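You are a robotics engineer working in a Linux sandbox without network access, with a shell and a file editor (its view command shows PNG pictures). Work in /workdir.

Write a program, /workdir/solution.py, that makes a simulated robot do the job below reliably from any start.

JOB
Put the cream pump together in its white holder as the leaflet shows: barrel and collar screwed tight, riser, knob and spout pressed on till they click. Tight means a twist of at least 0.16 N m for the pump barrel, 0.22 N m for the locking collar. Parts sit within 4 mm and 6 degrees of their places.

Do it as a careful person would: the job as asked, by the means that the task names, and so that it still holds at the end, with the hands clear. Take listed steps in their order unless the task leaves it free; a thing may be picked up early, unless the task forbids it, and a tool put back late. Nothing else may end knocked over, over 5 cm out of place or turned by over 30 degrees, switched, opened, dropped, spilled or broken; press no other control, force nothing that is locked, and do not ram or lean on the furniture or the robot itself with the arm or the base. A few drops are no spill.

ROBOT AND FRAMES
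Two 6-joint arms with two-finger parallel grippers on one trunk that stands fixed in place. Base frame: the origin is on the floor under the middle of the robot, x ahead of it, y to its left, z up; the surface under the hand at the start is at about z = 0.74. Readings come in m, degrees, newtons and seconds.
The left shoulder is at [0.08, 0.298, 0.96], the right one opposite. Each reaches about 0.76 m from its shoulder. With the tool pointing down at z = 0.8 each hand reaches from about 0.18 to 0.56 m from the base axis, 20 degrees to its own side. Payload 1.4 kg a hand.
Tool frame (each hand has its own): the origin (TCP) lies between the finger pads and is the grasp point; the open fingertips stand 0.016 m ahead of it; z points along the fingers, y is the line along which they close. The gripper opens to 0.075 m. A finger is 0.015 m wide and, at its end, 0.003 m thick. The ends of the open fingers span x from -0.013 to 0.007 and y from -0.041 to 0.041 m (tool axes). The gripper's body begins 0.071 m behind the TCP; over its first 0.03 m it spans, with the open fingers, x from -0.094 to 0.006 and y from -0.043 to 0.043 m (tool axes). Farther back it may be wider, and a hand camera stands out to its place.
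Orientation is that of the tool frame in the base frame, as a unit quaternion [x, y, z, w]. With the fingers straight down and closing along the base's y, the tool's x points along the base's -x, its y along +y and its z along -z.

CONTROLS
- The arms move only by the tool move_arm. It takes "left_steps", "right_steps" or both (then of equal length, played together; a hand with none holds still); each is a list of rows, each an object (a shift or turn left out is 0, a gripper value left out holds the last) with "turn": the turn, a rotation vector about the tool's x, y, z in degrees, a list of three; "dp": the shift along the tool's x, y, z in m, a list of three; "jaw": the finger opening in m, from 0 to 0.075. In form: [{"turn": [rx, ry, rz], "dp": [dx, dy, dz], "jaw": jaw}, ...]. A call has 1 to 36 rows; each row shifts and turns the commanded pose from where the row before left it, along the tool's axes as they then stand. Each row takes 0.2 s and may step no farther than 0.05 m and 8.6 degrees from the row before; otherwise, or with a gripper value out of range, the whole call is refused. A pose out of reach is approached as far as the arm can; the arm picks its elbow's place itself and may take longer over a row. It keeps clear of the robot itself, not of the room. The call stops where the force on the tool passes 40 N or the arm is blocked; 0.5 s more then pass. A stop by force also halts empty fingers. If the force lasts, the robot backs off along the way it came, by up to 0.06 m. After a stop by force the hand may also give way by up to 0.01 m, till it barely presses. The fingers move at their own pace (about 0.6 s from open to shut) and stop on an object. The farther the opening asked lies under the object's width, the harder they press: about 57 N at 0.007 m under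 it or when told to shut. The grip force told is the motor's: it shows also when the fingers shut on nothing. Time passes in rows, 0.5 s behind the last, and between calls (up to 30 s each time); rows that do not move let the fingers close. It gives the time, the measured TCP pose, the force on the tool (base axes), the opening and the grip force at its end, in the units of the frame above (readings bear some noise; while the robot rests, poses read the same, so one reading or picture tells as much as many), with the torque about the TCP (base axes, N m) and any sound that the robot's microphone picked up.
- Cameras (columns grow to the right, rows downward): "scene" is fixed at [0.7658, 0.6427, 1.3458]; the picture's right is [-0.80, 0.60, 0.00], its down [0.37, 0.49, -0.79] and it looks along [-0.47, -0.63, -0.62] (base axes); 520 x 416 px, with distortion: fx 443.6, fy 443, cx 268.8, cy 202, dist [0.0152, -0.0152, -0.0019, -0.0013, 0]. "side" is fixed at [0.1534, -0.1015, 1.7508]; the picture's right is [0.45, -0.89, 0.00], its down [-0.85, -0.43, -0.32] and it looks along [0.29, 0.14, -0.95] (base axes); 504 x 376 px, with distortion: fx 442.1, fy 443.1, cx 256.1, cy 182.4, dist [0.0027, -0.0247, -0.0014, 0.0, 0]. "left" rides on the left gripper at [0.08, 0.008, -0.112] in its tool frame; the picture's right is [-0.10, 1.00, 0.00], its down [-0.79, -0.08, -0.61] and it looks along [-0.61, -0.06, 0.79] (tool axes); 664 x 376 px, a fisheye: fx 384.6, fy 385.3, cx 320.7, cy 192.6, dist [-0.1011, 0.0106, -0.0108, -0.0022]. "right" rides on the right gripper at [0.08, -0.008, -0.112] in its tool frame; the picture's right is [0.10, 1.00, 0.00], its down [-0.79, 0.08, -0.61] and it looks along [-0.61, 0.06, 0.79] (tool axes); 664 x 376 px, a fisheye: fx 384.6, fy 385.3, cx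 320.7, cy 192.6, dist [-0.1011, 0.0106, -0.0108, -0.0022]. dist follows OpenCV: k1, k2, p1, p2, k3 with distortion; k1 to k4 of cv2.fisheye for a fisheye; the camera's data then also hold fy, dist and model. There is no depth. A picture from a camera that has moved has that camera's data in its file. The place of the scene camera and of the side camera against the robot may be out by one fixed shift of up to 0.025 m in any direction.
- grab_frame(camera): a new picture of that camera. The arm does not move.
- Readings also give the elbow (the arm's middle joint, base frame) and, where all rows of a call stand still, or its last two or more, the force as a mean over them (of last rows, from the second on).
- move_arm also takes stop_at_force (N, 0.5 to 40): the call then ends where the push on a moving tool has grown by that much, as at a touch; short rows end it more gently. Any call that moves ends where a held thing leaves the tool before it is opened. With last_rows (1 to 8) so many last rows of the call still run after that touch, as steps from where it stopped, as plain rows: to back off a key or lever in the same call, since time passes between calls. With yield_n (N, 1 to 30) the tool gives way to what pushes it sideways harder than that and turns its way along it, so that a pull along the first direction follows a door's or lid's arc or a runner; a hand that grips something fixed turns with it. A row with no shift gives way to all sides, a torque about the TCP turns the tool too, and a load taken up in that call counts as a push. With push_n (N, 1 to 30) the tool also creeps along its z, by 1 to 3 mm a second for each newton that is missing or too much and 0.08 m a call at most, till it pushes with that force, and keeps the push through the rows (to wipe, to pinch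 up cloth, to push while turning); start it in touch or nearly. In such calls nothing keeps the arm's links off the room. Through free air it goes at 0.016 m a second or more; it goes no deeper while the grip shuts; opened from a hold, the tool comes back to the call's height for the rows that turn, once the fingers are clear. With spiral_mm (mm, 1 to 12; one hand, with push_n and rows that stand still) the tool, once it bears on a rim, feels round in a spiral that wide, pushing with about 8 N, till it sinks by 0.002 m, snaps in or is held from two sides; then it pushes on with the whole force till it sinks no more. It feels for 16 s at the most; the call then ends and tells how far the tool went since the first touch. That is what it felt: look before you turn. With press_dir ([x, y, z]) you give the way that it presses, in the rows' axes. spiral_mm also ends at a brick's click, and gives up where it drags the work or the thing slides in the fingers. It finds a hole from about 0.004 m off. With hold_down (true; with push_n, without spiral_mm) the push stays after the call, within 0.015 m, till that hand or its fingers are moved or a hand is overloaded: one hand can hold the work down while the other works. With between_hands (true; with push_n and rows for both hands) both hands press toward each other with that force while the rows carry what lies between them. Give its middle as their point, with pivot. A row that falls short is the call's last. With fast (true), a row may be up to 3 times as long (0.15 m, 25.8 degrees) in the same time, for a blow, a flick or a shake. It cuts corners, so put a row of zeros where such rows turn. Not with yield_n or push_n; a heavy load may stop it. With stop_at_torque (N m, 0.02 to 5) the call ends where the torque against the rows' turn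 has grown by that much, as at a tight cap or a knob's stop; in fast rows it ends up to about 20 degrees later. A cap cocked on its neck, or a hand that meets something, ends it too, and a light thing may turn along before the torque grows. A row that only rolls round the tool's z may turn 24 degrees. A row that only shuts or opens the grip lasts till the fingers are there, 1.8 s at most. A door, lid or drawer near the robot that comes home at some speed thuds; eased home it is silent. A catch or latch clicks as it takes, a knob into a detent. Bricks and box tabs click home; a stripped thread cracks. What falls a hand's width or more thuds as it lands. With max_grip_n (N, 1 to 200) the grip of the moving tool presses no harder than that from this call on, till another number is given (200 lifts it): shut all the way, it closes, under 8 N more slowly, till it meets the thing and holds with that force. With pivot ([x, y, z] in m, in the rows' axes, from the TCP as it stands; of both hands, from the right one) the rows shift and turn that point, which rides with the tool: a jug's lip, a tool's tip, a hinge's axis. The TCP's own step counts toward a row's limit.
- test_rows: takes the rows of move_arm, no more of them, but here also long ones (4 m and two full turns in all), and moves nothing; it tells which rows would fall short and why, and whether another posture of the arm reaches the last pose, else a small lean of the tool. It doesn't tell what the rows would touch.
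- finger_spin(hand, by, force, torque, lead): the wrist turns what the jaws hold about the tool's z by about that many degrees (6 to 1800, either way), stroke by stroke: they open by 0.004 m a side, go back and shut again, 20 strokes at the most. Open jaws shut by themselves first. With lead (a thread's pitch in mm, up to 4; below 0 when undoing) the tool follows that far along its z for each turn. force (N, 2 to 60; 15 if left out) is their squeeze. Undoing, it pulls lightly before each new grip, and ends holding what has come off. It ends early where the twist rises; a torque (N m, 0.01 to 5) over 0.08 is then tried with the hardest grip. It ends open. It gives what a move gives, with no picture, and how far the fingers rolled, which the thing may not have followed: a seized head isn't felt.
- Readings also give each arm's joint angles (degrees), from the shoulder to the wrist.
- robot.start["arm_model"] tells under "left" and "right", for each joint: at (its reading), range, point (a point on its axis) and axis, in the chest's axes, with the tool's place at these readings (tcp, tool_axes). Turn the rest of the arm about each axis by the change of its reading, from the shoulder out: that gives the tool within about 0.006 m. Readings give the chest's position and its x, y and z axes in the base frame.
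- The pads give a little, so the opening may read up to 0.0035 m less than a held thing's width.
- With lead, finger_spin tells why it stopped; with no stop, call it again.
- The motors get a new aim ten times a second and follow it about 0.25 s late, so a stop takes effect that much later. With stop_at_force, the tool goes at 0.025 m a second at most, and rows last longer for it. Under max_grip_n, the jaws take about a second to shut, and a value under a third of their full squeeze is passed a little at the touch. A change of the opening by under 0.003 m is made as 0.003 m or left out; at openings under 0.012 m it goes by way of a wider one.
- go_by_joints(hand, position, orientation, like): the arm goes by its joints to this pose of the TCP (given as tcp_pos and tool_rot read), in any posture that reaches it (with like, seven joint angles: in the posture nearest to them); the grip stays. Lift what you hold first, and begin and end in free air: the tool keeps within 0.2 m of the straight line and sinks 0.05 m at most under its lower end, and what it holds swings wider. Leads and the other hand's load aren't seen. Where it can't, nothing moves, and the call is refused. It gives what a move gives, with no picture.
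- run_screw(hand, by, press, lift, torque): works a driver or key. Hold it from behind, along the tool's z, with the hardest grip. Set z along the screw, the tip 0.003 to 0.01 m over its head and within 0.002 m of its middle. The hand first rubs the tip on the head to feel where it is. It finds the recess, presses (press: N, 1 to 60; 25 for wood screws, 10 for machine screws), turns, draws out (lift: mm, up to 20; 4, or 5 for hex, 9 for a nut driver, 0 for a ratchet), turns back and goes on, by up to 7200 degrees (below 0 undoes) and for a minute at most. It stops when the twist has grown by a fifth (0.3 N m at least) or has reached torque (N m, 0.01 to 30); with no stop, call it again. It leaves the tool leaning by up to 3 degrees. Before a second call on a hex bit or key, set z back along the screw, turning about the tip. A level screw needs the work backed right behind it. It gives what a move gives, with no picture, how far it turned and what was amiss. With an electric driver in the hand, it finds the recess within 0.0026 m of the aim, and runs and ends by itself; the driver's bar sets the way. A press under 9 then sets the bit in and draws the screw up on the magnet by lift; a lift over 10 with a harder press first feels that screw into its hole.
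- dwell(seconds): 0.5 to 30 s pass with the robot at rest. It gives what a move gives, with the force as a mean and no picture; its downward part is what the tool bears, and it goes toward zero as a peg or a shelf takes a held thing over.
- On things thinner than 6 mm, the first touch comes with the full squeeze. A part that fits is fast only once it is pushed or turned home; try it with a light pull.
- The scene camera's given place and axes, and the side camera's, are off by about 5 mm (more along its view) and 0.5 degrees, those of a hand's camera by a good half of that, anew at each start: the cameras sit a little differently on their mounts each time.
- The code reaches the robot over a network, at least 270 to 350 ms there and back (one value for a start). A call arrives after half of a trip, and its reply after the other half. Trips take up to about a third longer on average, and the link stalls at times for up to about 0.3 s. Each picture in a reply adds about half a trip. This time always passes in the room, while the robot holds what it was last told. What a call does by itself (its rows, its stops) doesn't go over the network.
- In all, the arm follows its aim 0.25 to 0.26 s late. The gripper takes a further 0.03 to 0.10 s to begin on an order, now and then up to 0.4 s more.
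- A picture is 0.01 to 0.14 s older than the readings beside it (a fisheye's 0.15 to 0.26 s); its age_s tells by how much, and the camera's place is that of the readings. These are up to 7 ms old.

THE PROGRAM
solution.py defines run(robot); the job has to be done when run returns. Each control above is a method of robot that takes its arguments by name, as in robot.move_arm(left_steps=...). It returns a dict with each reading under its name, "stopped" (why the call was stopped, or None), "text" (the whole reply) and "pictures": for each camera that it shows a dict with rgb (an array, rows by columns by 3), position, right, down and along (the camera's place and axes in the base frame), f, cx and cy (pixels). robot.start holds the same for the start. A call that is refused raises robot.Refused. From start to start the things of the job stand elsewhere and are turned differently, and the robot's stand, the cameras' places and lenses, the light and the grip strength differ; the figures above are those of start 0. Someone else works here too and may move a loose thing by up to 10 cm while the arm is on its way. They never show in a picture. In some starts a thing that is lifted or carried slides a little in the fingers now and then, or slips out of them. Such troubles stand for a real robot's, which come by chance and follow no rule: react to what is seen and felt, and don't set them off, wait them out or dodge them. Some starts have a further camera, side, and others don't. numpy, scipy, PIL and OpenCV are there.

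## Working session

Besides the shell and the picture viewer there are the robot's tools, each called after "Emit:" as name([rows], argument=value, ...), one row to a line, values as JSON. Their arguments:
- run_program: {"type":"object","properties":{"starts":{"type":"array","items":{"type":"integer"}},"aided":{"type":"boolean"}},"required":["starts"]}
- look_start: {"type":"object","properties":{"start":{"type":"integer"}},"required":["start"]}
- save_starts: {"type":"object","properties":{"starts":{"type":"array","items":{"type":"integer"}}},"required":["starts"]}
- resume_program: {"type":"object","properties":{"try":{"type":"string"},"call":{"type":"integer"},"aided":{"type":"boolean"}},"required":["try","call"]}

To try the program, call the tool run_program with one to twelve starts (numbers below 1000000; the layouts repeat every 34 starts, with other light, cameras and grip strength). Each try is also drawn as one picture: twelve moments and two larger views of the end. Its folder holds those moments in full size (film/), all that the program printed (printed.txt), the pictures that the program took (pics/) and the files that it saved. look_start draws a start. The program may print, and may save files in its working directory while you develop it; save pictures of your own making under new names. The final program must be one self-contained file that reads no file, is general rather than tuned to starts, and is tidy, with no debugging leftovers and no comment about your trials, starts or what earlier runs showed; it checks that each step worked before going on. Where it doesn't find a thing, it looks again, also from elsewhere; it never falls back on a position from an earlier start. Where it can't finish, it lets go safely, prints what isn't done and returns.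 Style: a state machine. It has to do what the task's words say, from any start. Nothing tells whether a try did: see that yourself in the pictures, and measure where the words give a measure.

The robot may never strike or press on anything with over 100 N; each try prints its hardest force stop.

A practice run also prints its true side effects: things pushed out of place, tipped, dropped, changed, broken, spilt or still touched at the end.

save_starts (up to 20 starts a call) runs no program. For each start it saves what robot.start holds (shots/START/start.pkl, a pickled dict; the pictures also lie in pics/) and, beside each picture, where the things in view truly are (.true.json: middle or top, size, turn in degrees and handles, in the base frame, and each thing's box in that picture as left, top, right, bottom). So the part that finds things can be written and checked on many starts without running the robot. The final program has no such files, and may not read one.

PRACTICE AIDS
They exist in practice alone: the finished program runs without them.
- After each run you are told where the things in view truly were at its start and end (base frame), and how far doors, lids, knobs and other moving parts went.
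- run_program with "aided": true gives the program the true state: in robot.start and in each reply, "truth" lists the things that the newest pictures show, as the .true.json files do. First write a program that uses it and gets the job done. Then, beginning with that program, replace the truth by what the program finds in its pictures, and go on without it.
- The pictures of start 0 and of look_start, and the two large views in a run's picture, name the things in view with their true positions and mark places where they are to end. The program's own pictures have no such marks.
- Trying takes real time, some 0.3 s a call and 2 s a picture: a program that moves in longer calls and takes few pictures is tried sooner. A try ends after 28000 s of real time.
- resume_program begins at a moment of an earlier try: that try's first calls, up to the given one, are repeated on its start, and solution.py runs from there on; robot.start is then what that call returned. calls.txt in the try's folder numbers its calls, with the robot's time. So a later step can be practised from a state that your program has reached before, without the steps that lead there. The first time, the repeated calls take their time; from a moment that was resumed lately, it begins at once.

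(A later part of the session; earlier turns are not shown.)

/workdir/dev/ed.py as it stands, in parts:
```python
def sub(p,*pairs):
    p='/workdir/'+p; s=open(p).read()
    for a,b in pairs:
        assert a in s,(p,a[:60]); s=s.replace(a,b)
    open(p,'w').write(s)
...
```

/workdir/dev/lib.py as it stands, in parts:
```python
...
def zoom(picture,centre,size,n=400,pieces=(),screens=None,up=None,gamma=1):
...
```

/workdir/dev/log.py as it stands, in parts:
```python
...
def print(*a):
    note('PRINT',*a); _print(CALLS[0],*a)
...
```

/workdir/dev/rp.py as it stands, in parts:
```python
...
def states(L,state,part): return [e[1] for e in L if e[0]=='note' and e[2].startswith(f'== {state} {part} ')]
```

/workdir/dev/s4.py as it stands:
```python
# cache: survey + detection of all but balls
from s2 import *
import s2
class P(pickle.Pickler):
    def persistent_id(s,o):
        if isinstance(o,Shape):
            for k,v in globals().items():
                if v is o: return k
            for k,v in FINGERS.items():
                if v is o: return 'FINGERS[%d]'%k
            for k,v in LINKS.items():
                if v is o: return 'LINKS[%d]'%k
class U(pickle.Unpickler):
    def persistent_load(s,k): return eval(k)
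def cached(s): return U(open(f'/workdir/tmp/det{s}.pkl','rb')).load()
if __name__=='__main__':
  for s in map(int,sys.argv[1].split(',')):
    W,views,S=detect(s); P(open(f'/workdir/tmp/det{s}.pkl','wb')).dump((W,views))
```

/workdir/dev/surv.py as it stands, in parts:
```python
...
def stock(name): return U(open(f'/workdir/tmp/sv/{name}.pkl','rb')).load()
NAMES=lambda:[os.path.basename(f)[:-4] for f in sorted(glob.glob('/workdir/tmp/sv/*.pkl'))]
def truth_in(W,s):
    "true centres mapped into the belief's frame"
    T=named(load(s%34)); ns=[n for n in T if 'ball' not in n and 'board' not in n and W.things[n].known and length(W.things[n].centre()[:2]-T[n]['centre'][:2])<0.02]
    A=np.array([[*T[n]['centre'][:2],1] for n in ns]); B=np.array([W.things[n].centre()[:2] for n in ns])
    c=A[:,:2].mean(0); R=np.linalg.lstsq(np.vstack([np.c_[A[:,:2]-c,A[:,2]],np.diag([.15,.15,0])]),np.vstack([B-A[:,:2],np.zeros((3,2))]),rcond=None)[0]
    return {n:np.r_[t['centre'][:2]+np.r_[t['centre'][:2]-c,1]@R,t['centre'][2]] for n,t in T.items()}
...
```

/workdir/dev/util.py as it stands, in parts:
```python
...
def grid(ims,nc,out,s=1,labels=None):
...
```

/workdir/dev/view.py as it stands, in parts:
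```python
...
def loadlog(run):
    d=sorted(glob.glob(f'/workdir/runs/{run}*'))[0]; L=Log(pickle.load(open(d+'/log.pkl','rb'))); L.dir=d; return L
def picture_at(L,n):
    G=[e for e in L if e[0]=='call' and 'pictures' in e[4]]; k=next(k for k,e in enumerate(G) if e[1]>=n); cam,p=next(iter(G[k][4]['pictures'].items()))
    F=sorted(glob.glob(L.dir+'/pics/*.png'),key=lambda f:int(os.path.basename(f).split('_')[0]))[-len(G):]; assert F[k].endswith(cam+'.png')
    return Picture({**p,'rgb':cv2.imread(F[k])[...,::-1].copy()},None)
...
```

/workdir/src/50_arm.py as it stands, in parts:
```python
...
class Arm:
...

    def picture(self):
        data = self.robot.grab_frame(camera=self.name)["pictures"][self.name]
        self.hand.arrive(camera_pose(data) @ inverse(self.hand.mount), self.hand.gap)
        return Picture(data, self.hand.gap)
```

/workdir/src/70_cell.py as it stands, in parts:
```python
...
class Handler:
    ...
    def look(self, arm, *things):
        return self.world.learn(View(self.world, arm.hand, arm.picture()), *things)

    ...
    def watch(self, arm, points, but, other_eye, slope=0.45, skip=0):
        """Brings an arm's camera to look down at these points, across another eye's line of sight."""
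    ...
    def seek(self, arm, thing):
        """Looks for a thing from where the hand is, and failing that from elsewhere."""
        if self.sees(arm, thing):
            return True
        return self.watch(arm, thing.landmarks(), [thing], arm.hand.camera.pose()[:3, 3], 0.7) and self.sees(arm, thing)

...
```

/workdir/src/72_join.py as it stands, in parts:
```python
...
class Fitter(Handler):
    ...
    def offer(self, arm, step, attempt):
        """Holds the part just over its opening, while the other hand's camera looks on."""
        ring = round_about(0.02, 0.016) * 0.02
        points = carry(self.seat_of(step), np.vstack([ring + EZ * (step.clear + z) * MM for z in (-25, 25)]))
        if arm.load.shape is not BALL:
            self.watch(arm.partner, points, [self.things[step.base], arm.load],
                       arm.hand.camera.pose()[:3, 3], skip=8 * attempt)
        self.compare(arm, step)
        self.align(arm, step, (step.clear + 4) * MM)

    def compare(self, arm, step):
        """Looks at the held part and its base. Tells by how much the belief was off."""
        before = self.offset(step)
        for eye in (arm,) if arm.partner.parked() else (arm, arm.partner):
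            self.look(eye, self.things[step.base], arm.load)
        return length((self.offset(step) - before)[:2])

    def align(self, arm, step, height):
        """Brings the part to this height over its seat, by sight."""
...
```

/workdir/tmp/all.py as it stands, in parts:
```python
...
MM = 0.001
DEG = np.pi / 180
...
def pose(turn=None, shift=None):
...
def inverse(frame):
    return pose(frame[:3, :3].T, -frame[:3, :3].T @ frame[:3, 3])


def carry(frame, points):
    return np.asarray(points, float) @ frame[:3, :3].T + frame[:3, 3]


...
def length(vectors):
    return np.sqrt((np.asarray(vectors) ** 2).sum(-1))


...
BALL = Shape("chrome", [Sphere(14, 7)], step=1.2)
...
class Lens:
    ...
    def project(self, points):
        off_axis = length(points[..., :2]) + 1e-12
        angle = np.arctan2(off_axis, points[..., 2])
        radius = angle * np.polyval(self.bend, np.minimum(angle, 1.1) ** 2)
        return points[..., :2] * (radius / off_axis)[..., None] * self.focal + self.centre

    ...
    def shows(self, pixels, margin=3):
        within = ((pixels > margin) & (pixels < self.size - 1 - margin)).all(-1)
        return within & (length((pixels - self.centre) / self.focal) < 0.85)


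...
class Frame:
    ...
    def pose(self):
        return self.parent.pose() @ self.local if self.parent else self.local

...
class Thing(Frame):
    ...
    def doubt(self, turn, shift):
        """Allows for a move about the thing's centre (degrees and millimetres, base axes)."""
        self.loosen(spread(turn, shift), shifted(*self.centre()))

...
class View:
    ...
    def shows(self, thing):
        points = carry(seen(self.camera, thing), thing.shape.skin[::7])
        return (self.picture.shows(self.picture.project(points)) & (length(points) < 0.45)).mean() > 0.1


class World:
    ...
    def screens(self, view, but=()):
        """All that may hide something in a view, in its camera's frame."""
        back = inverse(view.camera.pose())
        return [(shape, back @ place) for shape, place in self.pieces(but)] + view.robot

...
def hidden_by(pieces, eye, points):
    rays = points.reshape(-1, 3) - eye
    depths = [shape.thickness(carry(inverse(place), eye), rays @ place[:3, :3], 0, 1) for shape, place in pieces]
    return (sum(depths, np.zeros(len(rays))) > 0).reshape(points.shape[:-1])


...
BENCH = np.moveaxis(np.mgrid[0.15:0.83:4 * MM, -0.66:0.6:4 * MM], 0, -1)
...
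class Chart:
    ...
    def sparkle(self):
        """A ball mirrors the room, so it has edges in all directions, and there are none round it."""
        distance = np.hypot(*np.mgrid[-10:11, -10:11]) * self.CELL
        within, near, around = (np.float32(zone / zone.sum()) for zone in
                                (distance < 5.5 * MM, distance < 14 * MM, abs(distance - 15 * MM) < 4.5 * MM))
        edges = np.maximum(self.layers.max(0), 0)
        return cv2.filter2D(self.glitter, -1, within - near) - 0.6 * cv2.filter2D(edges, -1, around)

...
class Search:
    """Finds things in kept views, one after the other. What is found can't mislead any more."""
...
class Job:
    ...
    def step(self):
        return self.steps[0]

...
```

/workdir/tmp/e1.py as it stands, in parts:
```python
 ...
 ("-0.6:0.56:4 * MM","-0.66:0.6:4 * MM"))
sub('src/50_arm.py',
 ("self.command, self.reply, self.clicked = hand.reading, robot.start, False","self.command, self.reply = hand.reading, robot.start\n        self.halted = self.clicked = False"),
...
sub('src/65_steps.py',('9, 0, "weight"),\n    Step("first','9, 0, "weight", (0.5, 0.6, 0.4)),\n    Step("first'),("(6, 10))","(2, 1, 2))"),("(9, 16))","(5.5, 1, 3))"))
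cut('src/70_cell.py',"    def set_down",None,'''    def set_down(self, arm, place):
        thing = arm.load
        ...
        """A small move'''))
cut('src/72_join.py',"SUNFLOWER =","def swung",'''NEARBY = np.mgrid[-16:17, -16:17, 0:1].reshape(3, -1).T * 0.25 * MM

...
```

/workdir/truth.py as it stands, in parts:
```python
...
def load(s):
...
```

```bash
cd /workdir && cat dev/log.py dev/rp.py dev/surv.py dev/h1.py dev/ed.py dev/view.py dev/bench.py
```

```text
# ---- dev logging wrapper ----
import functools
def rel(a,b): return (to_twist(inverse(a)@b)/spread(1,1)).round(1)
VERBOSE=False
def note(*a):
    LOG.append(('note',CALLS[0],' '.join(map(str,a))))
_print=print
def print(*a):
    note('PRINT',*a); _print(CALLS[0],*a)
def wrap(cls,name,pre=None,post=None):
    f=getattr(cls,name)
    @functools.wraps(f)
    def g(self,*a,**k):
        if pre: pre(self,*a,**k)
        r=f(self,*a,**k)
        if post: post(r,self,*a,**k)
        return r
    setattr(cls,name,g)
def tilt(t): return angle_between(t[:3,2],-EZ)/DEG
def where(t): p=t.pose(); return '%s %s t%.0f y%.0f'%(t.name,(t.centre()*1e3).round(),angle_between(p[:3,2],EZ)/DEG,heading(p[:3,0])/DEG) if t.known else t.name+' UNKNOWN'
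class Pk(pickle.Pickler):
    def persistent_id(s,o):
        if isinstance(o,Spy): return 'ROBOT'
        if isinstance(o,type) and o.__name__=='Refused': return 'REFUSED'
        if isinstance(o,(Shape,Step)) or (isinstance(o,type) and o.__module__==Shape.__module__):
            for k,v in globals().items():
                if v is o: return k
            for i,v in enumerate(STEPS):
                if v is o: return 'STEPS[%d]'%i
        return None
def freeze(job,state):
    import io
    for a in job.fitter.arms.values(): a.reply={k:v for k,v in a.reply.items() if k!='pictures'}
    b=io.BytesIO(); Pk(b).dump(job); LOG.append(('snap',CALLS[0],state,b.getvalue()))
def thaw(data,robot):
    import io
    class U(pickle.Unpickler):
        def persistent_load(s,k): return robot if k=='ROBOT' else robot.Refused if k=='REFUSED' else eval(k)
        def find_class(s,m,n): return globals()[n] if n in globals() and not m.startswith(('numpy','builtins')) else super().find_class(m,n)
    return U(io.BytesIO(data)).load()
def state_pre(name):
    def pre(job):
        note('==',name,job.step.part if job.steps else '','t=%.0f cpu=%.0f'%(max(a.reply.get('time_s',0) for a in job.fitter.arms.values()),time.process_time()))
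        if name in ('plan','insert','fasten','check','survey','recover'): freeze(job,name)
    return pre
for _n,_f in list(vars(Job).items()):
    if callable(_f) and _n not in ('__init__','run','free_hands') and _f.__code__.co_argcount==1: wrap(Job,_n,state_pre(_n))
def plan_post(r,job):
    c=job.carry
    if c: note('  plan',where(job.thing),'|',c.hand.name,'cost %.1f'%c.cost,'at',c.grasp.point*1e3,'tilt %.0f>%.0f'%(tilt(job.thing.pose()@c.grasp.tool),tilt(c.goal@c.grasp.tool)),'seat' if c.to_seat else ('to',(c.goal[:3,3]*1e3).round(),c.goal[2,2].round(1)))
wrap(Job,'plan',None,plan_post)
wrap(Handler,'survey',None,lambda r,s,*a,**k:[note('    ',where(t)) for t in s.things.values()])
def learn_post(r,w,view,*things):
    note('    look',view.hand.name[0],*['%s %.2f/%.0f'%(t.name,f.share,f.expected) for t,f in zip(things,r)],rel(things[0].pose(),things[-1].pose()) if len(things)>1 else rel(np.eye(4),things[0].local) if things and things[0].held() else where(things[0]) if things else '')
wrap(World,'learn',None,learn_post)
wrap(Handler,'sees',None,lambda r,*a,**k: r or note('    NOT SEEN'))
def arm_state(arm): return 'strain %s F %s gap %.1f'%((arm.strain()/MM).round(1),arm.force().round(),arm.hand.gap*1e3)
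def seat_state(s,arm,step): return '%s %s'%(rel(s.seat_of(step),s.things[step.part].pose()),arm_state(arm))
for _n in ('align','offer','lower','feel','peck','screw','press','measure'):
    wrap(Fitter,_n,(lambda n:lambda s,arm,step,*a,**k:note('  >',n,seat_state(s,arm,step)) if n in ('feel','peck') else None)(_n),(lambda n:lambda r,s,arm,step,*a,**k:note('  <',n,r,seat_state(s,arm,step)))(_n))
wrap(Handler,'grip',None,lambda r,s,arm,thing,grasp:note('  < grip',arm_state(arm),'off',rel(inverse(grasp.tool),thing.local)))
wrap(Handler,'watch',None,lambda r,s,arm,*a,**k:note('  < watch',arm.name,r))
wrap(Arm,'torque_about',None,lambda r,arm,p:LOG.append(('torque',CALLS[0],r)))
RESUME=None
def run(robot):
    robot=Spy(robot)
    try:
        if RESUME:
            L=pickle.load(open(f'/workdir/runs/{RESUME[0]}/log.pkl','rb')); e=[e for e in L if e[0]=='snap' and e[1]==RESUME[1] and e[2]==RESUME[2]][0]
            job=thaw(e[3],robot); CALLS[0]=RESUME[1]; del L
            job.start=getattr(job,RESUME[2])
        else: job=Job(robot)
        job.PATIENCE=3; job.run()
    except BaseException: print(traceback.format_exc()[-900:])
    save_log(); open('notes.txt','w').write(''.join('%d %s\n'%e[1:] for e in LOG if e[0]=='note'))
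from snap import *
def looks(L,W,a,b):
    for e in L:
        if e[0]=='call' and a<e[1]<=b:
            if e[2]=='move_arm': at_call(W,[e],e[1])
            else:
                h=W.hands[e[3]['camera']]; h.arrive(camera_pose(e[4]['pictures'][h.name])@inverse(h.mount),h.gap); p=picture_at(L,e[1]); p.gap=h.gap; yield e[1],View(W,h,p)
def states(L,state,part): return [e[1] for e in L if e[0]=='note' and e[2].startswith(f'== {state} {part} ')]
"surv.py cache RUN.. : replay first surveys -> tmp/sv/*.pkl (world + kept views, before take_stock) ; replay(L,call)"
from snap import *
from s4 import P,U
def replay_log(L,call=4):
    job=thaw(L,call,'survey'); W=job.world; views=[]
    end=next(e[1] for e in L if e[0]=='note' and e[1]>call and e[2].startswith('     holder'))
    for e in L:
        if e[0]=='call' and call<e[1]<=end:
            if e[2]=='move_arm': at_call(W,[e],e[1])
            else:
                h=W.hands[e[3]['camera']]; h.arrive(camera_pose(e[4]['pictures'][h.name])@inverse(h.mount),h.gap); p=picture_at(L,e[1]); p.gap=h.gap; views.append(View(W,h,p).keep())
    return W,views
def stock(name): return U(open(f'/workdir/tmp/sv/{name}.pkl','rb')).load()
NAMES=lambda:[os.path.basename(f)[:-4] for f in sorted(glob.glob('/workdir/tmp/sv/*.pkl'))]
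def truth_in(W,s):
    "true centres mapped into the belief's frame"
    T=named(load(s%34)); ns=[n for n in T if 'ball' not in n and 'board' not in n and W.things[n].known and length(W.things[n].centre()[:2]-T[n]['centre'][:2])<0.02]
    A=np.array([[*T[n]['centre'][:2],1] for n in ns]); B=np.array([W.things[n].centre()[:2] for n in ns])
    c=A[:,:2].mean(0); R=np.linalg.lstsq(np.vstack([np.c_[A[:,:2]-c,A[:,2]],np.diag([.15,.15,0])]),np.vstack([B-A[:,:2],np.zeros((3,2))]),rcond=None)[0]
    return {n:np.r_[t['centre'][:2]+np.r_[t['centre'][:2]-c,1]@R,t['centre'][2]] for n,t in T.items()}
if __name__=='__main__':
    import s1
    os.makedirs('/workdir/tmp/sv',exist_ok=True); SEARCH_ORDER=SEARCH_ORDER[:-2]; import lib; lib.SEARCH_ORDER=SEARCH_ORDER
    for d in [d for a in sys.argv[1:] for d in sorted(glob.glob(f'/workdir/runs/{a}'))]:
        name=os.path.basename(d); s=int(name.split('start')[1])
        W,views=s1.replay(s) if name.startswith('030') else replay_log(loadlog(name+'/../'+name))
        take_stock(W,views); P(open(f'/workdir/tmp/sv/{name}.pkl','wb')).dump((W,views)); print(name,len(views),flush=True)
from rp import *
ims=[];lab=[]
for run in ['033_start%d'%s for s in (34,35,36,37,38,40,44,46)]:
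    L=loadlog(run)
    for part,shown in (('first ball',1),('first ball',2),('second ball',2),('spring',5)):
        ns=states(L,'advance',part)
        if not ns: ims.append(np.zeros((220,220,3),np.uint8)); lab.append(''); continue
        n=ns[0]; F={e[3]:e for e in L if e[0]=='fit' and e[1]==n}; st=STEPS[shown]; e=F[st.base]; p=picture_at(L,n)
        c=carry(e[11]@st.local,[0,0,0.055 if shown==5 else 0.007]); ims.append(zoom(p,c,0.045,220)); lab.append('%s %.0f'%(run[-2:],angle_between(e[8][:3,:3]@c,-EZ)/DEG))
grid([ims[4*j+i] for i in range(4) for j in range(8)],8,'/workdir/tmp/a.png',1,[lab[4*j+i] for i in range(4) for j in range(8)])
def sub(p,*pairs):
    p='/workdir/'+p; s=open(p).read()
    for a,b in pairs:
        assert a in s,(p,a[:60]); s=s.replace(a,b)
    open(p,'w').write(s)
def cut(p,a,b,new):
    "replace from marker a up to (not including) marker b (None = end)"
    p='/workdir/'+p; s=open(p).read(); i=s.index(a); j=s.index(b,i+1) if b else len(s); open(p,'w').write(s[:i]+new+s[j:])
"view.py RUN call[,call..] [thing|-] [size]: overlays of logged fits (red=before, green/magenta=after)"
from lib import *
class Log(list): pass
def loadlog(run):
    d=sorted(glob.glob(f'/workdir/runs/{run}*'))[0]; L=Log(pickle.load(open(d+'/log.pkl','rb'))); L.dir=d; return L
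def picture_at(L,n):
    G=[e for e in L if e[0]=='call' and 'pictures' in e[4]]; k=next(k for k,e in enumerate(G) if e[1]>=n); cam,p=next(iter(G[k][4]['pictures'].items()))
    F=sorted(glob.glob(L.dir+'/pics/*.png'),key=lambda f:int(os.path.basename(f).split('_')[0]))[-len(G):]; assert F[k].endswith(cam+'.png')
    return Picture({**p,'rgb':cv2.imread(F[k])[...,::-1].copy()},None)
def draw(L,n,focus=None,size=None,px=480,plain=False):
    n=next(e[1] for e in L if e[0]=='call' and e[1]>=n and 'pictures' in e[4]); p=picture_at(L,n); F=[e for e in L if e[0]=='fit' and e[1]==n]
    lab=f'{n} '+' '.join(f'{e[3][:6]}:{e[6]:.2f}' for e in F)
    if not F: return p.rgb,lab
    hand=inverse(F[0][8])@F[0][10]; scr=[(PALM,hand)]+[(FINGERS[s],hand@shifted(y=s*F[0][9]/2)) for s in (-1,1)]
    e=next((e for e in F if e[3]==focus),F[-1]); sh=SHAPES[e[3]]
    if focus=='-':
        im=cv2.resize(p.rgb,None,fx=1.4,fy=1.4,interpolation=cv2.INTER_CUBIC)
        for e in F:
            o=seen_outline(p,SHAPES[e[3]],e[5],scr)
            for u in (p.project(carry(e[5],o.points))+.5)*1.4-.5: cv2.circle(im,tuple((u*16).astype(int)),12,(0,255,0) if e[6]>0.4 else (255,0,0),-1,cv2.LINE_AA,4)
        return im,lab
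    return zoom(p,carry(e[5],sh.centre),size or sh.radius*2.3,px,[] if plain else [(SHAPES[f[3]],f[5]) for f in F],scr+[(SHAPES[f[3]],f[5]) for f in F],F[0][8][2,:3],0.7),lab
if __name__=='__main__':
    L=loadlog(sys.argv[1]); focus=sys.argv[3] if len(sys.argv)>3 else None; size=float(sys.argv[4]) if len(sys.argv)>4 else None
    R=[draw(L,int(n.rstrip('p')),focus,size,plain=n.endswith('p')) for n in sys.argv[2].split(',')]
    grid([r[0] for r in R],2 if focus=='-' else 4,'/workdir/tmp/a.png',1,[r[1] for r in R])
"bench.py variant runs.. : replay the offers; per part mean share and jump of the estimate per look"
from rp import *
import lib,collections
var=sys.argv[1]
if os.path.exists(f'var_{var}.py'): exec(open(f'var_{var}.py').read(),lib.__dict__)
S=collections.defaultdict(list); t0=time.process_time(); bad=[]
for run in sys.argv[2:]:
    L=loadlog(run)
    for st in STEPS:
        if 'ball' in st.part: continue
        for n in states(L,'insert',st.part)[:1]:
            end=next((e[1] for e in L if e[0]=='note' and e[1]>n and e[2].startswith('  < offer')),None)
            if not end or (run.endswith('38') and st.part=='riser'): continue
            job=thaw(L,n,'insert'); W=job.world; th=job.thing; base=W.things[st.base]; k=0; J=[]
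            for c,v in looks(L,W,n,end):
                own=v.hand is th.parent
                if k==0: th.loosen(spread((0.3,2,0.3),(2,0.1,2)),th.parent.pose()); W.learn(v,th); k=1; continue
                if not own and k==1: th.doubt(2*MM/th.shape.radius/DEG,0.5); k=2
                o=job.fitter.offset(st); f=W.learn(v,base,th); j=length((job.fitter.offset(st)-o)[:2])*1e3
                if k==3: J.append(j)
                if k==2 and not own: k=3
                S[st.part].append((f[1].share if own else np.nan,np.nan if own else f[1].share,f[0].share if f[0].expected>5 else np.nan,j if k==3 and J else np.nan))
            if J and max(J)>2: bad.append('%s %s %s'%(run[-2:],st.part,np.round(J,1)))
for p,v in S.items(): print('%-8s'%p,np.nanmean(v,0).round(3))
print(var,'%.0fs'%(time.process_time()-t0),bad)
```

```bash
cd /workdir/dev && python - <<'E'
from ed import *
sub('src/72_join.py',('''        if arm.load.shape is not BALL:
            self.watch(arm.partner, points, [self.things[step.base], arm.load],
                       arm.hand.camera.pose()[:3, 3], skip=8 * attempt)
        self.compare(arm, step)
        self.align(arm, step, (step.clear + 4) * MM)
''','''        thing, base = arm.load, self.things[step.base]
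        self.look(arm, base, thing)
        if thing.shape is not BALL and self.watch(arm.partner, points, [base, thing], arm.eye(), skip=8 * attempt):
            thing.doubt(2 * MM / thing.shape.radius / DEG, 0.5)     # its tilt shows best from the side
            self.look(arm.partner, base, thing)
        self.align(arm, step, (step.clear + 4) * MM)
'''),('arm.hand.camera.pose()[:3, 3]','arm.eye()'))
sub('src/70_cell.py',('arm.hand.camera.pose()[:3, 3]','arm.eye()'))
sub('src/50_arm.py',('''    def picture(self):''','''    def eye(self):
        return self.hand.camera.pose()[:3, 3]

    def picture(self):'''))
E
cat snap.py lib.py | head -70; cat util.py; ls ../tmp/sv | tr '\n' ' '
```

```text
from view import *
import io
def thaw(L,call,state=None,robot=None):
    e=[e for e in L if e[0]=='snap' and e[1]==call and state in (None,e[2])][-1]
    class U(pickle.Unpickler):
        def persistent_load(s,k): return robot if k=='ROBOT' else Exception if k=='REFUSED' else eval(k)
        def find_class(s,m,n): return globals()[n] if n in globals() and not m.startswith(('numpy','builtins')) else super().find_class(m,n)
    return U(io.BytesIO(e[3])).load()
def tilt(t): return angle_between(t[:3,2],-EZ)/DEG
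def topview(W,centre,size=0.3,n=430):
    ter=W.terrain(); g=np.moveaxis(np.mgrid[size/2:-size/2:n*1j,size/2:-size/2:n*1j],0,-1)+centre[:2]
    h=ter.floors(g)[...,0]; return cv2.applyColorMap(np.uint8(np.clip(np.sqrt(np.maximum(h-TABLE,0)/0.2),0,1)*255),cv2.COLORMAP_TURBO)[...,::-1].copy()
def at_call(W,L,n):
    r=[e for e in L if e[0]=='call' and e[1]<=n and e[2]=='move_arm'][-1][4]
    for name,h in W.hands.items(): h.arrive(pose(Rotation.from_quat(r[name+'_tool_rot']).as_matrix(),r[name+'_tcp_pos']),r[name+'_finger_gap'])
import glob,sys,pickle,time,os
sys.path.insert(0,'/workdir'); sys.path.insert(0,'/workdir/dev')
os.environ.setdefault('OMP_NUM_THREADS','1'); os.environ.setdefault('OPENBLAS_NUM_THREADS','1')
open('/workdir/tmp/all.py','w').write(''.join(open(_f).read() for _f in sorted(glob.glob('/workdir/src/*.py')))); exec(compile(open('/workdir/tmp/all.py').read(),'/workdir/tmp/all.py','exec'))
from util import grid,crop
from truth import load
np.set_printoptions(precision=3,suppress=True,linewidth=170)
def start_of(s): return pickle.load(open(f'/workdir/shots/{s%34}/start.pkl','rb'))
def arrive(W,e):
    "feed a log entry's readings to the hands; returns hand, picture"
    for n,h in W.hands.items():
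        if n==e['cam']: tool=camera_pose(e['pic'])@inverse(h.mount)
        else: tool=pose(Rotation.from_quat(e['r'][n+'_tool_rot']).as_matrix(),e['r'][n+'_tcp_pos'])
        h.arrive(tool,e['r'][n+'_finger_gap'])
    h=W.hands[e['cam']]; return h,Picture(e['pic'],h.gap)
def zoom(picture,centre,size,n=400,pieces=(),screens=None,up=None,gamma=1):
    "pinhole crop round a camera-frame point with outlines of (shape, relative) drawn"
    D=length(centre); z=centre/D; x=unit(np.cross(z,up)) if up is not None else unit(np.cross(EY,z)); R=np.c_[x,np.cross(z,x),z]; f=n*D/size
    X,Y=np.meshgrid(np.arange(n)-n/2,np.arange(n)-n/2); u=picture.project(np.stack([X/f,Y/f,np.ones_like(X)],-1)@R.T).astype(np.float32)
    im=cv2.remap(picture.rgb,u[...,0],u[...,1],cv2.INTER_CUBIC)
    if gamma!=1: im=(255*(im/255.)**gamma).astype(np.uint8)
    for sh,rel in pieces:
        o=seen_outline(picture,sh,rel,[s for s in (screens or []) if not (s[0] is sh and np.allclose(s[1],rel,atol=2e-2))])
        P=carry(rel,o.points)@R
        for p,out in zip(P[:,:2]/P[:,2:]*f+n/2,o.outer): cv2.circle(im,tuple(np.clip(p*16,-9999,99999).round().astype(int)),14,(0,255,0) if out else (255,0,255),-1,cv2.LINE_AA,4)
    return im
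TN={'valve body':'body','pump barrel':'barrel','riser tube':'riser','return spring':'spring','pump plunger':'plunger','cover plate':'cover','locking collar':'collar','pump knob':'knob','pump spout':'spout'}
def named(truth):
    out={}
    for t in truth:
        if t['name'] in TN: out[TN[t['name']]]=t
        elif t['name']=='valve ball': out['second ball' if 'first ball' in out else 'first ball']=t
        elif t['name']=='drying board': out['left board' if t['centre'][1]>0 else 'right board']=t
    return out
def fit_outline(p,sh,rel,prior,scr):
    f,=fit_outlines(p,[(sh,rel,scr)],prior); return f if f.expected>1 else None
def rel(a,b): return to_twist(inverse(a)@b)/spread(1,1)
import sys; sys.path.insert(0,'/workdir/dev'); sys.path.insert(0,'/workdir')
import numpy as np, cv2, pickle
np.set_printoptions(precision=4,suppress=True,linewidth=160)
def grid(ims,nc,out,s=1,labels=None):
    L=[]
    for i,im in enumerate(ims):
        im=np.ascontiguousarray(im if im.ndim==3 else np.dstack([im]*3))
        if s!=1: im=cv2.resize(im,None,fx=s,fy=s,interpolation=cv2.INTER_CUBIC if s>1 else cv2.INTER_AREA)
        else: im=im.copy()
        cv2.putText(im,str(labels[i] if labels is not None else i),(3,15),0,0.5,(255,0,0),1,cv2.LINE_AA); L.append(im)
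    H=max(i.shape[0] for i in L); W=max(i.shape[1] for i in L)
    L=[np.pad(i,((0,H-i.shape[0]),(0,W-i.shape[1]),(0,0))) for i in L]
    while len(L)%nc: L.append(np.zeros_like(L[0]))
    cv2.imwrite(out,np.vstack([np.hstack(L[i:i+nc]) for i in range(0,len(L),nc)])[:,:,::-1])
from base import *
def rectify(pic,C,M,w,h,res):
    "view of the plane z=0 of frame M"
    xs=(np.arange(int(w/res))+.5)*res-w/2; ys=h/2-(np.arange(int(h/res))+.5)*res
    X,Y=np.meshgrid(xs,ys); u=project(pic,app(inv(C)@M,np.c_[X.ravel(),Y.ravel(),0*X.ravel()])).astype(np.float32)
    return cv2.remap(pic['rgb'],u[:,0].reshape(X.shape),u[:,1].reshape(X.shape),cv2.INTER_CUBIC)
def crop(pic,C,P,size,n=400,up=(0,0,1)):
    "pinhole view aimed at P, `size` metres wide there; returns image and virtual camera"
    d=np.asarray(P)-C[:3,3]; D=np.linalg.norm(d); z=d/D; x=np.cross(z,up); x/=np.linalg.norm(x); R=np.c_[x,np.cross(z,x),z]; f=n*D/size
    X,Y=np.meshgrid(np.arange(n)-n/2,np.arange(n)-n/2); u=project(pic,np.c_[X.ravel()/f,Y.ravel()/f,np.ones(n*n)]@R.T@C[:3,:3]).astype(np.float32)
    return cv2.remap(pic['rgb'],u[:,0].reshape(n,n),u[:,1].reshape(n,n),cv2.INTER_CUBIC),T(R,C[:3,3]),f
030_start1.pkl 030_start10.pkl 030_start11.pkl 030_start14.pkl 030_start18.pkl 030_start21.pkl 030_start24.pkl 030_start3.pkl 030_start31.pkl 030_start5.pkl 030_start7.pkl 030_start8.pkl 031_start0.pkl 031_start1.pkl 031_start2.pkl 031_start3.pkl 031_start4.pkl 031_start6.pkl 032_start34.pkl 032_start35.pkl 032_start36.pkl 032_start37.pkl 032_start38.pkl 032_start40.pkl 032_start41.pkl 032_start43.pkl 032_start44.pkl 032_start46.pkl 032_start47.pkl 032_start48.pkl 033_start34.pkl 033_start35.pkl 033_start36.pkl 033_start37.pkl 033_start38.pkl 033_start40.pkl 033_start41.pkl 033_start44.pkl 033_start46.pkl 033_start47.pkl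 
```

```bash
cd /workdir/dev && cat > b1.py <<'E'
from surv import *
ims=[];lab=[]
for name in sys.argv[1:]:
    W,views=stock(name); T=truth_in(W,int(name.split('start')[1]))
    for b in ('first ball','second ball'):
        row=[]
        for v in views:
            c=carry(inverse(v.camera.pose()),T[b])
            if v.picture.shows(v.picture.project(c)) and length(c)<0.5 and not hidden_by(W.screens(v),np.zeros(3),c[None]*(1-0.008/length(c)))[0]:
                row.append((length(c),zoom(v.picture,c,0.044,140,up=v.camera.pose()[2,:3])))
        row.sort(key=lambda r:r[0]); row=row[:5]
        for k in range(5):
            ims.append(row[k][1] if k<len(row) else np.zeros((140,140,3),np.uint8)); lab.append('%s %.2f'%(name.split('start')[1],row[k][0]) if k<len(row) else '')
grid(ims,10,'/workdir/tmp/a.png',1,lab)
E
python b1.py 030_start5 032_start43 030_start14 033_start41 030_start24 030_start3 030_start8 030_start31
```

```text
(no output)
```

View /workdir/tmp/a.png

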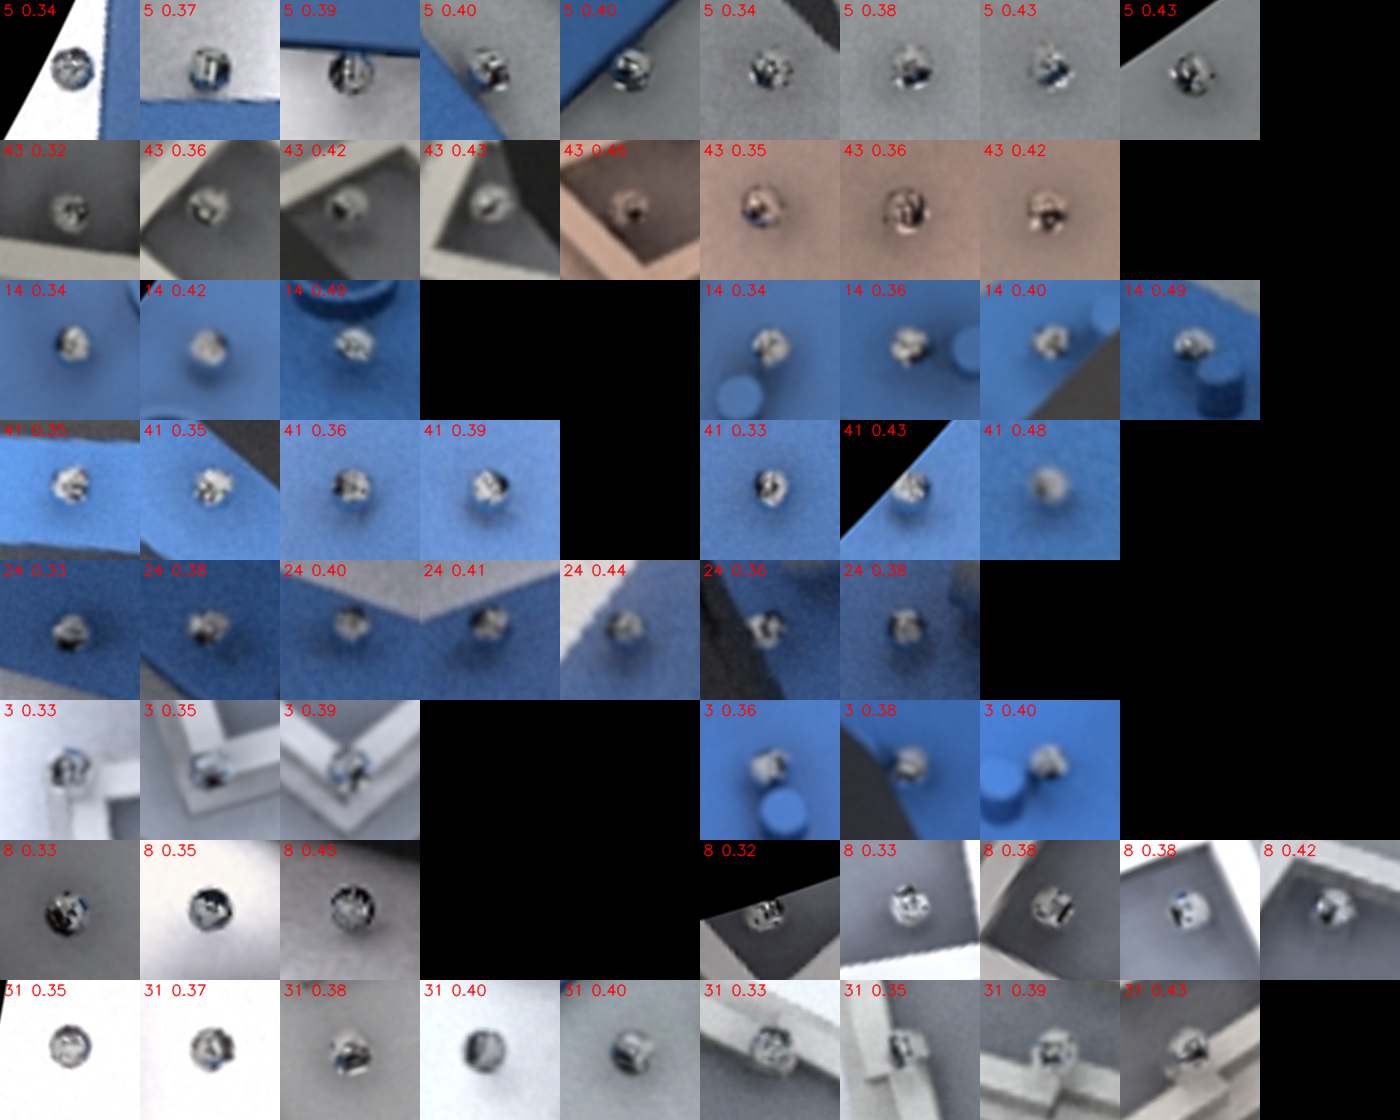

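```bash
cd /workdir/dev && cat > b2.py <<'E'
from rp import *
ims=[];lab=[]
for run in sys.argv[1:]:
    L=loadlog(run)
    F=[e for e in L if e[0]=='fit' and 'ball' in e[3]]
    seen_=set(); k=0
    for part in ('first ball','second ball'):
        for n in states(L,'fetch',part)[:1]:
            es={e[1]:e for e in F if e[1]>n and e[3]==part}
            for c in sorted(es)[:4]:
                e=es[c]; p=picture_at(L,c); ims.append(zoom(p,carry(e[5],BALL.centre),0.044,170,[(BALL,e[5])][:0],up=e[8][2,:3])); lab.append('%s %d %.2f %.2f'%(run[-2:],c,e[6],length(e[5][:3,3])))
    while len(ims)%8: ims.append(np.zeros((170,170,3),np.uint8)); lab.append('')
grid(ims,8,'/workdir/tmp/a.png',1,lab)
E
python b2.py 033_start34 033_start35 033_start36 033_start37 033_start41 033_start44 033_start46
```

```text
(no output)
```

View /workdir/tmp/a.png

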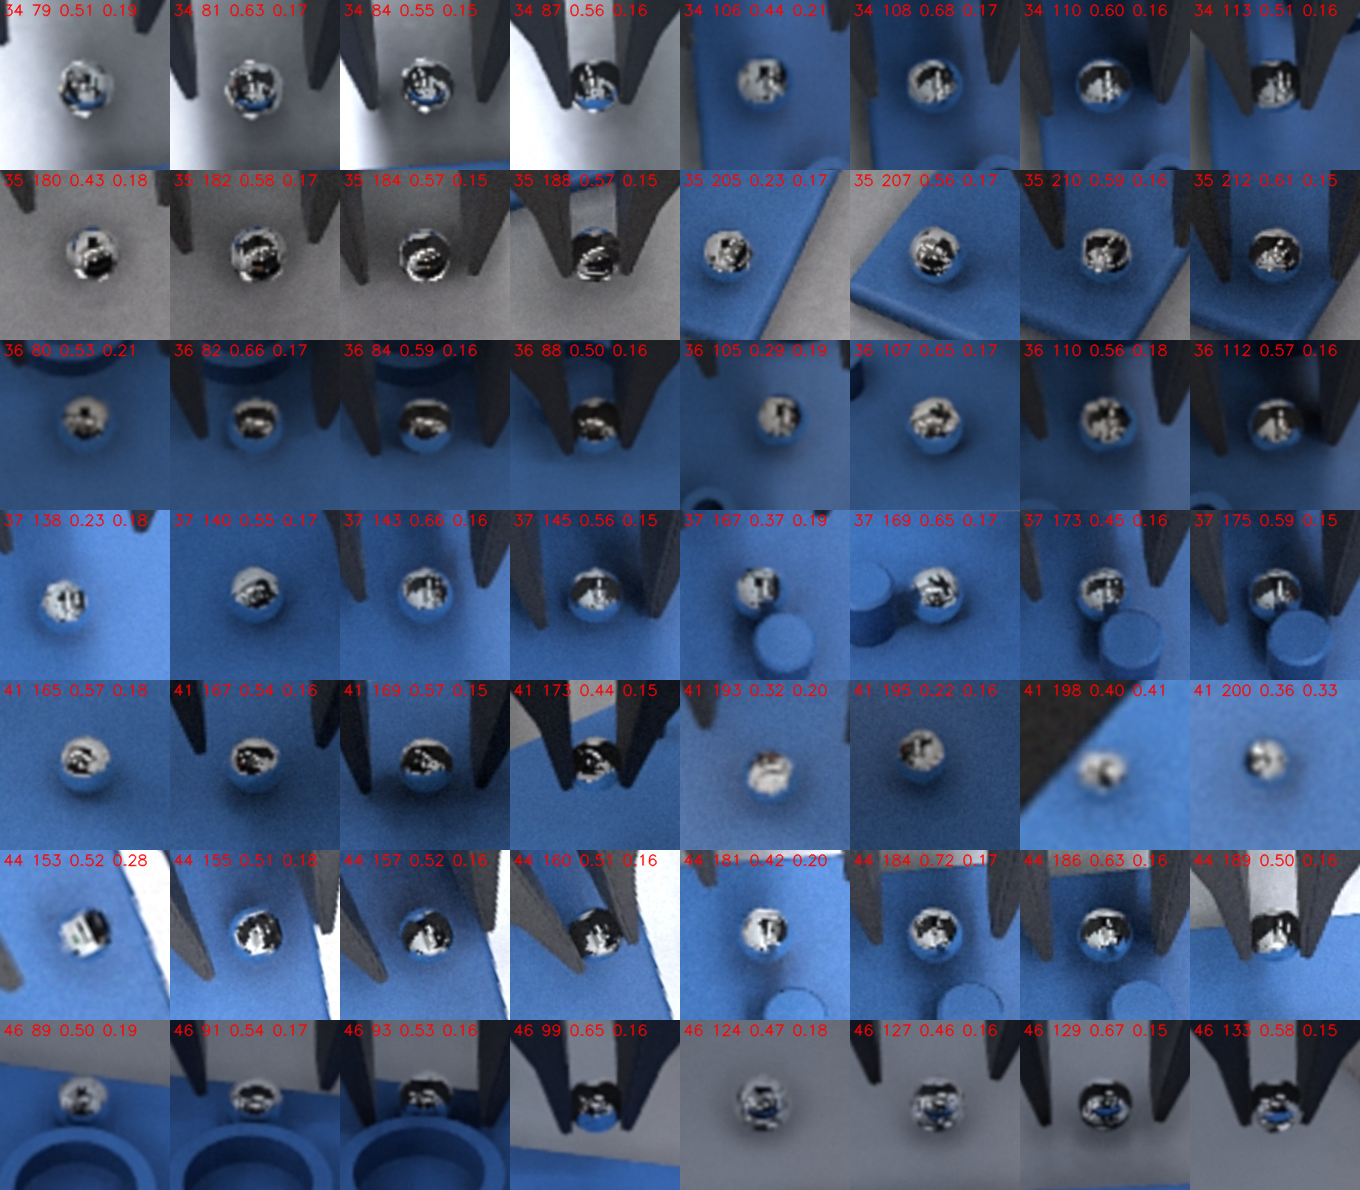

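```bash
cd /workdir/dev && cat > b3.py <<'E'
"dataset of ball candidates: patches per view"
from surv import *
out=[]
for name in NAMES():
    W,views=stock(name); T=truth_in(W,int(name.split('start')[1])); S=Search(W,views)
    scores, seen_from = 0, 1
    for chart in S.charts:
        cells = chart.cells(BENCH[..., 0], BENCH[..., 1], S.floor + 8 * MM)
        visible = cv2.erode(chart.seen, np.ones((5, 5)))
        scores, seen_from = scores + (chart.sparkle() * visible)[cells], seen_from + visible[cells]
    scores = scores / seen_from * S.free
    C=[]
    for k in range(40):
        spot = np.unravel_index(scores.argmax(), scores.shape); C.append((np.r_[BENCH[spot], S.floor[spot]],scores.max(),k)); scores[length(BENCH - BENCH[spot]) < 0.012] = 0
    ranks=[]
    for b in ('first ball','second ball'):
        d=[length(c[0][:2]-T[b][:2]) for c in C]; k=int(np.argmin(d))
        ranks.append('%d(%.0f,z%.0f)'%(k,d[k]*1e3,(T[b][2]-0.007-C[k][0][2])*1e3) if d[k]<0.009 else 'MISS')
    print(name,ranks,flush=True)
    out.append((name,C,[T[b] for b in ('first ball','second ball')]))
pickle.dump(out,open('/workdir/tmp/ballc.pkl','wb'))
E
python b3.py | paste - - 
```

```text
030_start1 ['2(1,z-0)', '0(3,z0)']	030_start10 ['1(0,z0)', '0(2,z0)']
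030_start11 ['0(0,z1)', '2(3,z-0)']	030_start14 ['1(2,z0)', '0(3,z0)']
030_start18 ['1(1,z-0)', '0(2,z0)']	030_start21 ['6(4,z-0)', '1(3,z-0)']
030_start24 ['0(2,z0)', '8(0,z0)']	030_start3 ['0(1,z0)', '1(3,z-0)']
030_start31 ['1(3,z-0)', '0(3,z1)']	030_start5 ['0(1,z-0)', '1(3,z-0)']
030_start7 ['0(2,z-0)', '2(3,z-0)']	030_start8 ['1(2,z-0)', '0(4,z1)']
031_start0 ['0(2,z-0)', '1(3,z0)']	031_start1 ['1(1,z-0)', '0(3,z0)']
031_start2 ['1(2,z0)', '0(0,z0)']	031_start3 ['1(1,z-0)', '0(3,z-0)']
031_start4 ['1(2,z-0)', '2(4,z-0)']	031_start6 ['0(1,z-0)', '1(2,z-0)']
032_start34 ['0(2,z-0)', '1(3,z-0)']	032_start35 ['1(2,z-0)', '0(1,z0)']
032_start36 ['6(2,z0)', '0(1,z0)']	032_start37 ['1(1,z1)', '0(3,z-0)']
032_start38 ['1(2,z-0)', '0(3,z-0)']	032_start40 ['0(1,z-0)', '1(5,z-0)']
032_start41 ['1(2,z-0)', '0(2,z-0)']	032_start43 ['1(2,z1)', '0(3,z-0)']
032_start44 ['1(1,z0)', '0(2,z0)']	032_start46 ['1(1,z0)', '0(2,z-0)']
032_start47 ['1(3,z-0)', '0(2,z-0)']	032_start48 ['2(3,z0)', '0(3,z0)']
033_start34 ['0(0,z-0)', '2(1,z-0)']	033_start35 ['1(2,z-0)', '0(1,z0)']
033_start36 ['4(2,z0)', '0(1,z0)']	033_start37 ['1(3,z-0)', '0(2,z-0)']
033_start38 ['1(1,z-0)', '0(2,z-0)']	033_start40 ['0(1,z-0)', '1(2,z-0)']
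033_start41 ['0(2,z-0)', '1(3,z-0)']	033_start44 ['0(1,z0)', '1(3,z0)']
033_start46 ['1(0,z0)', '0(2,z-0)']	033_start47 ['1(2,z-0)', '0(2,z-0)']
```

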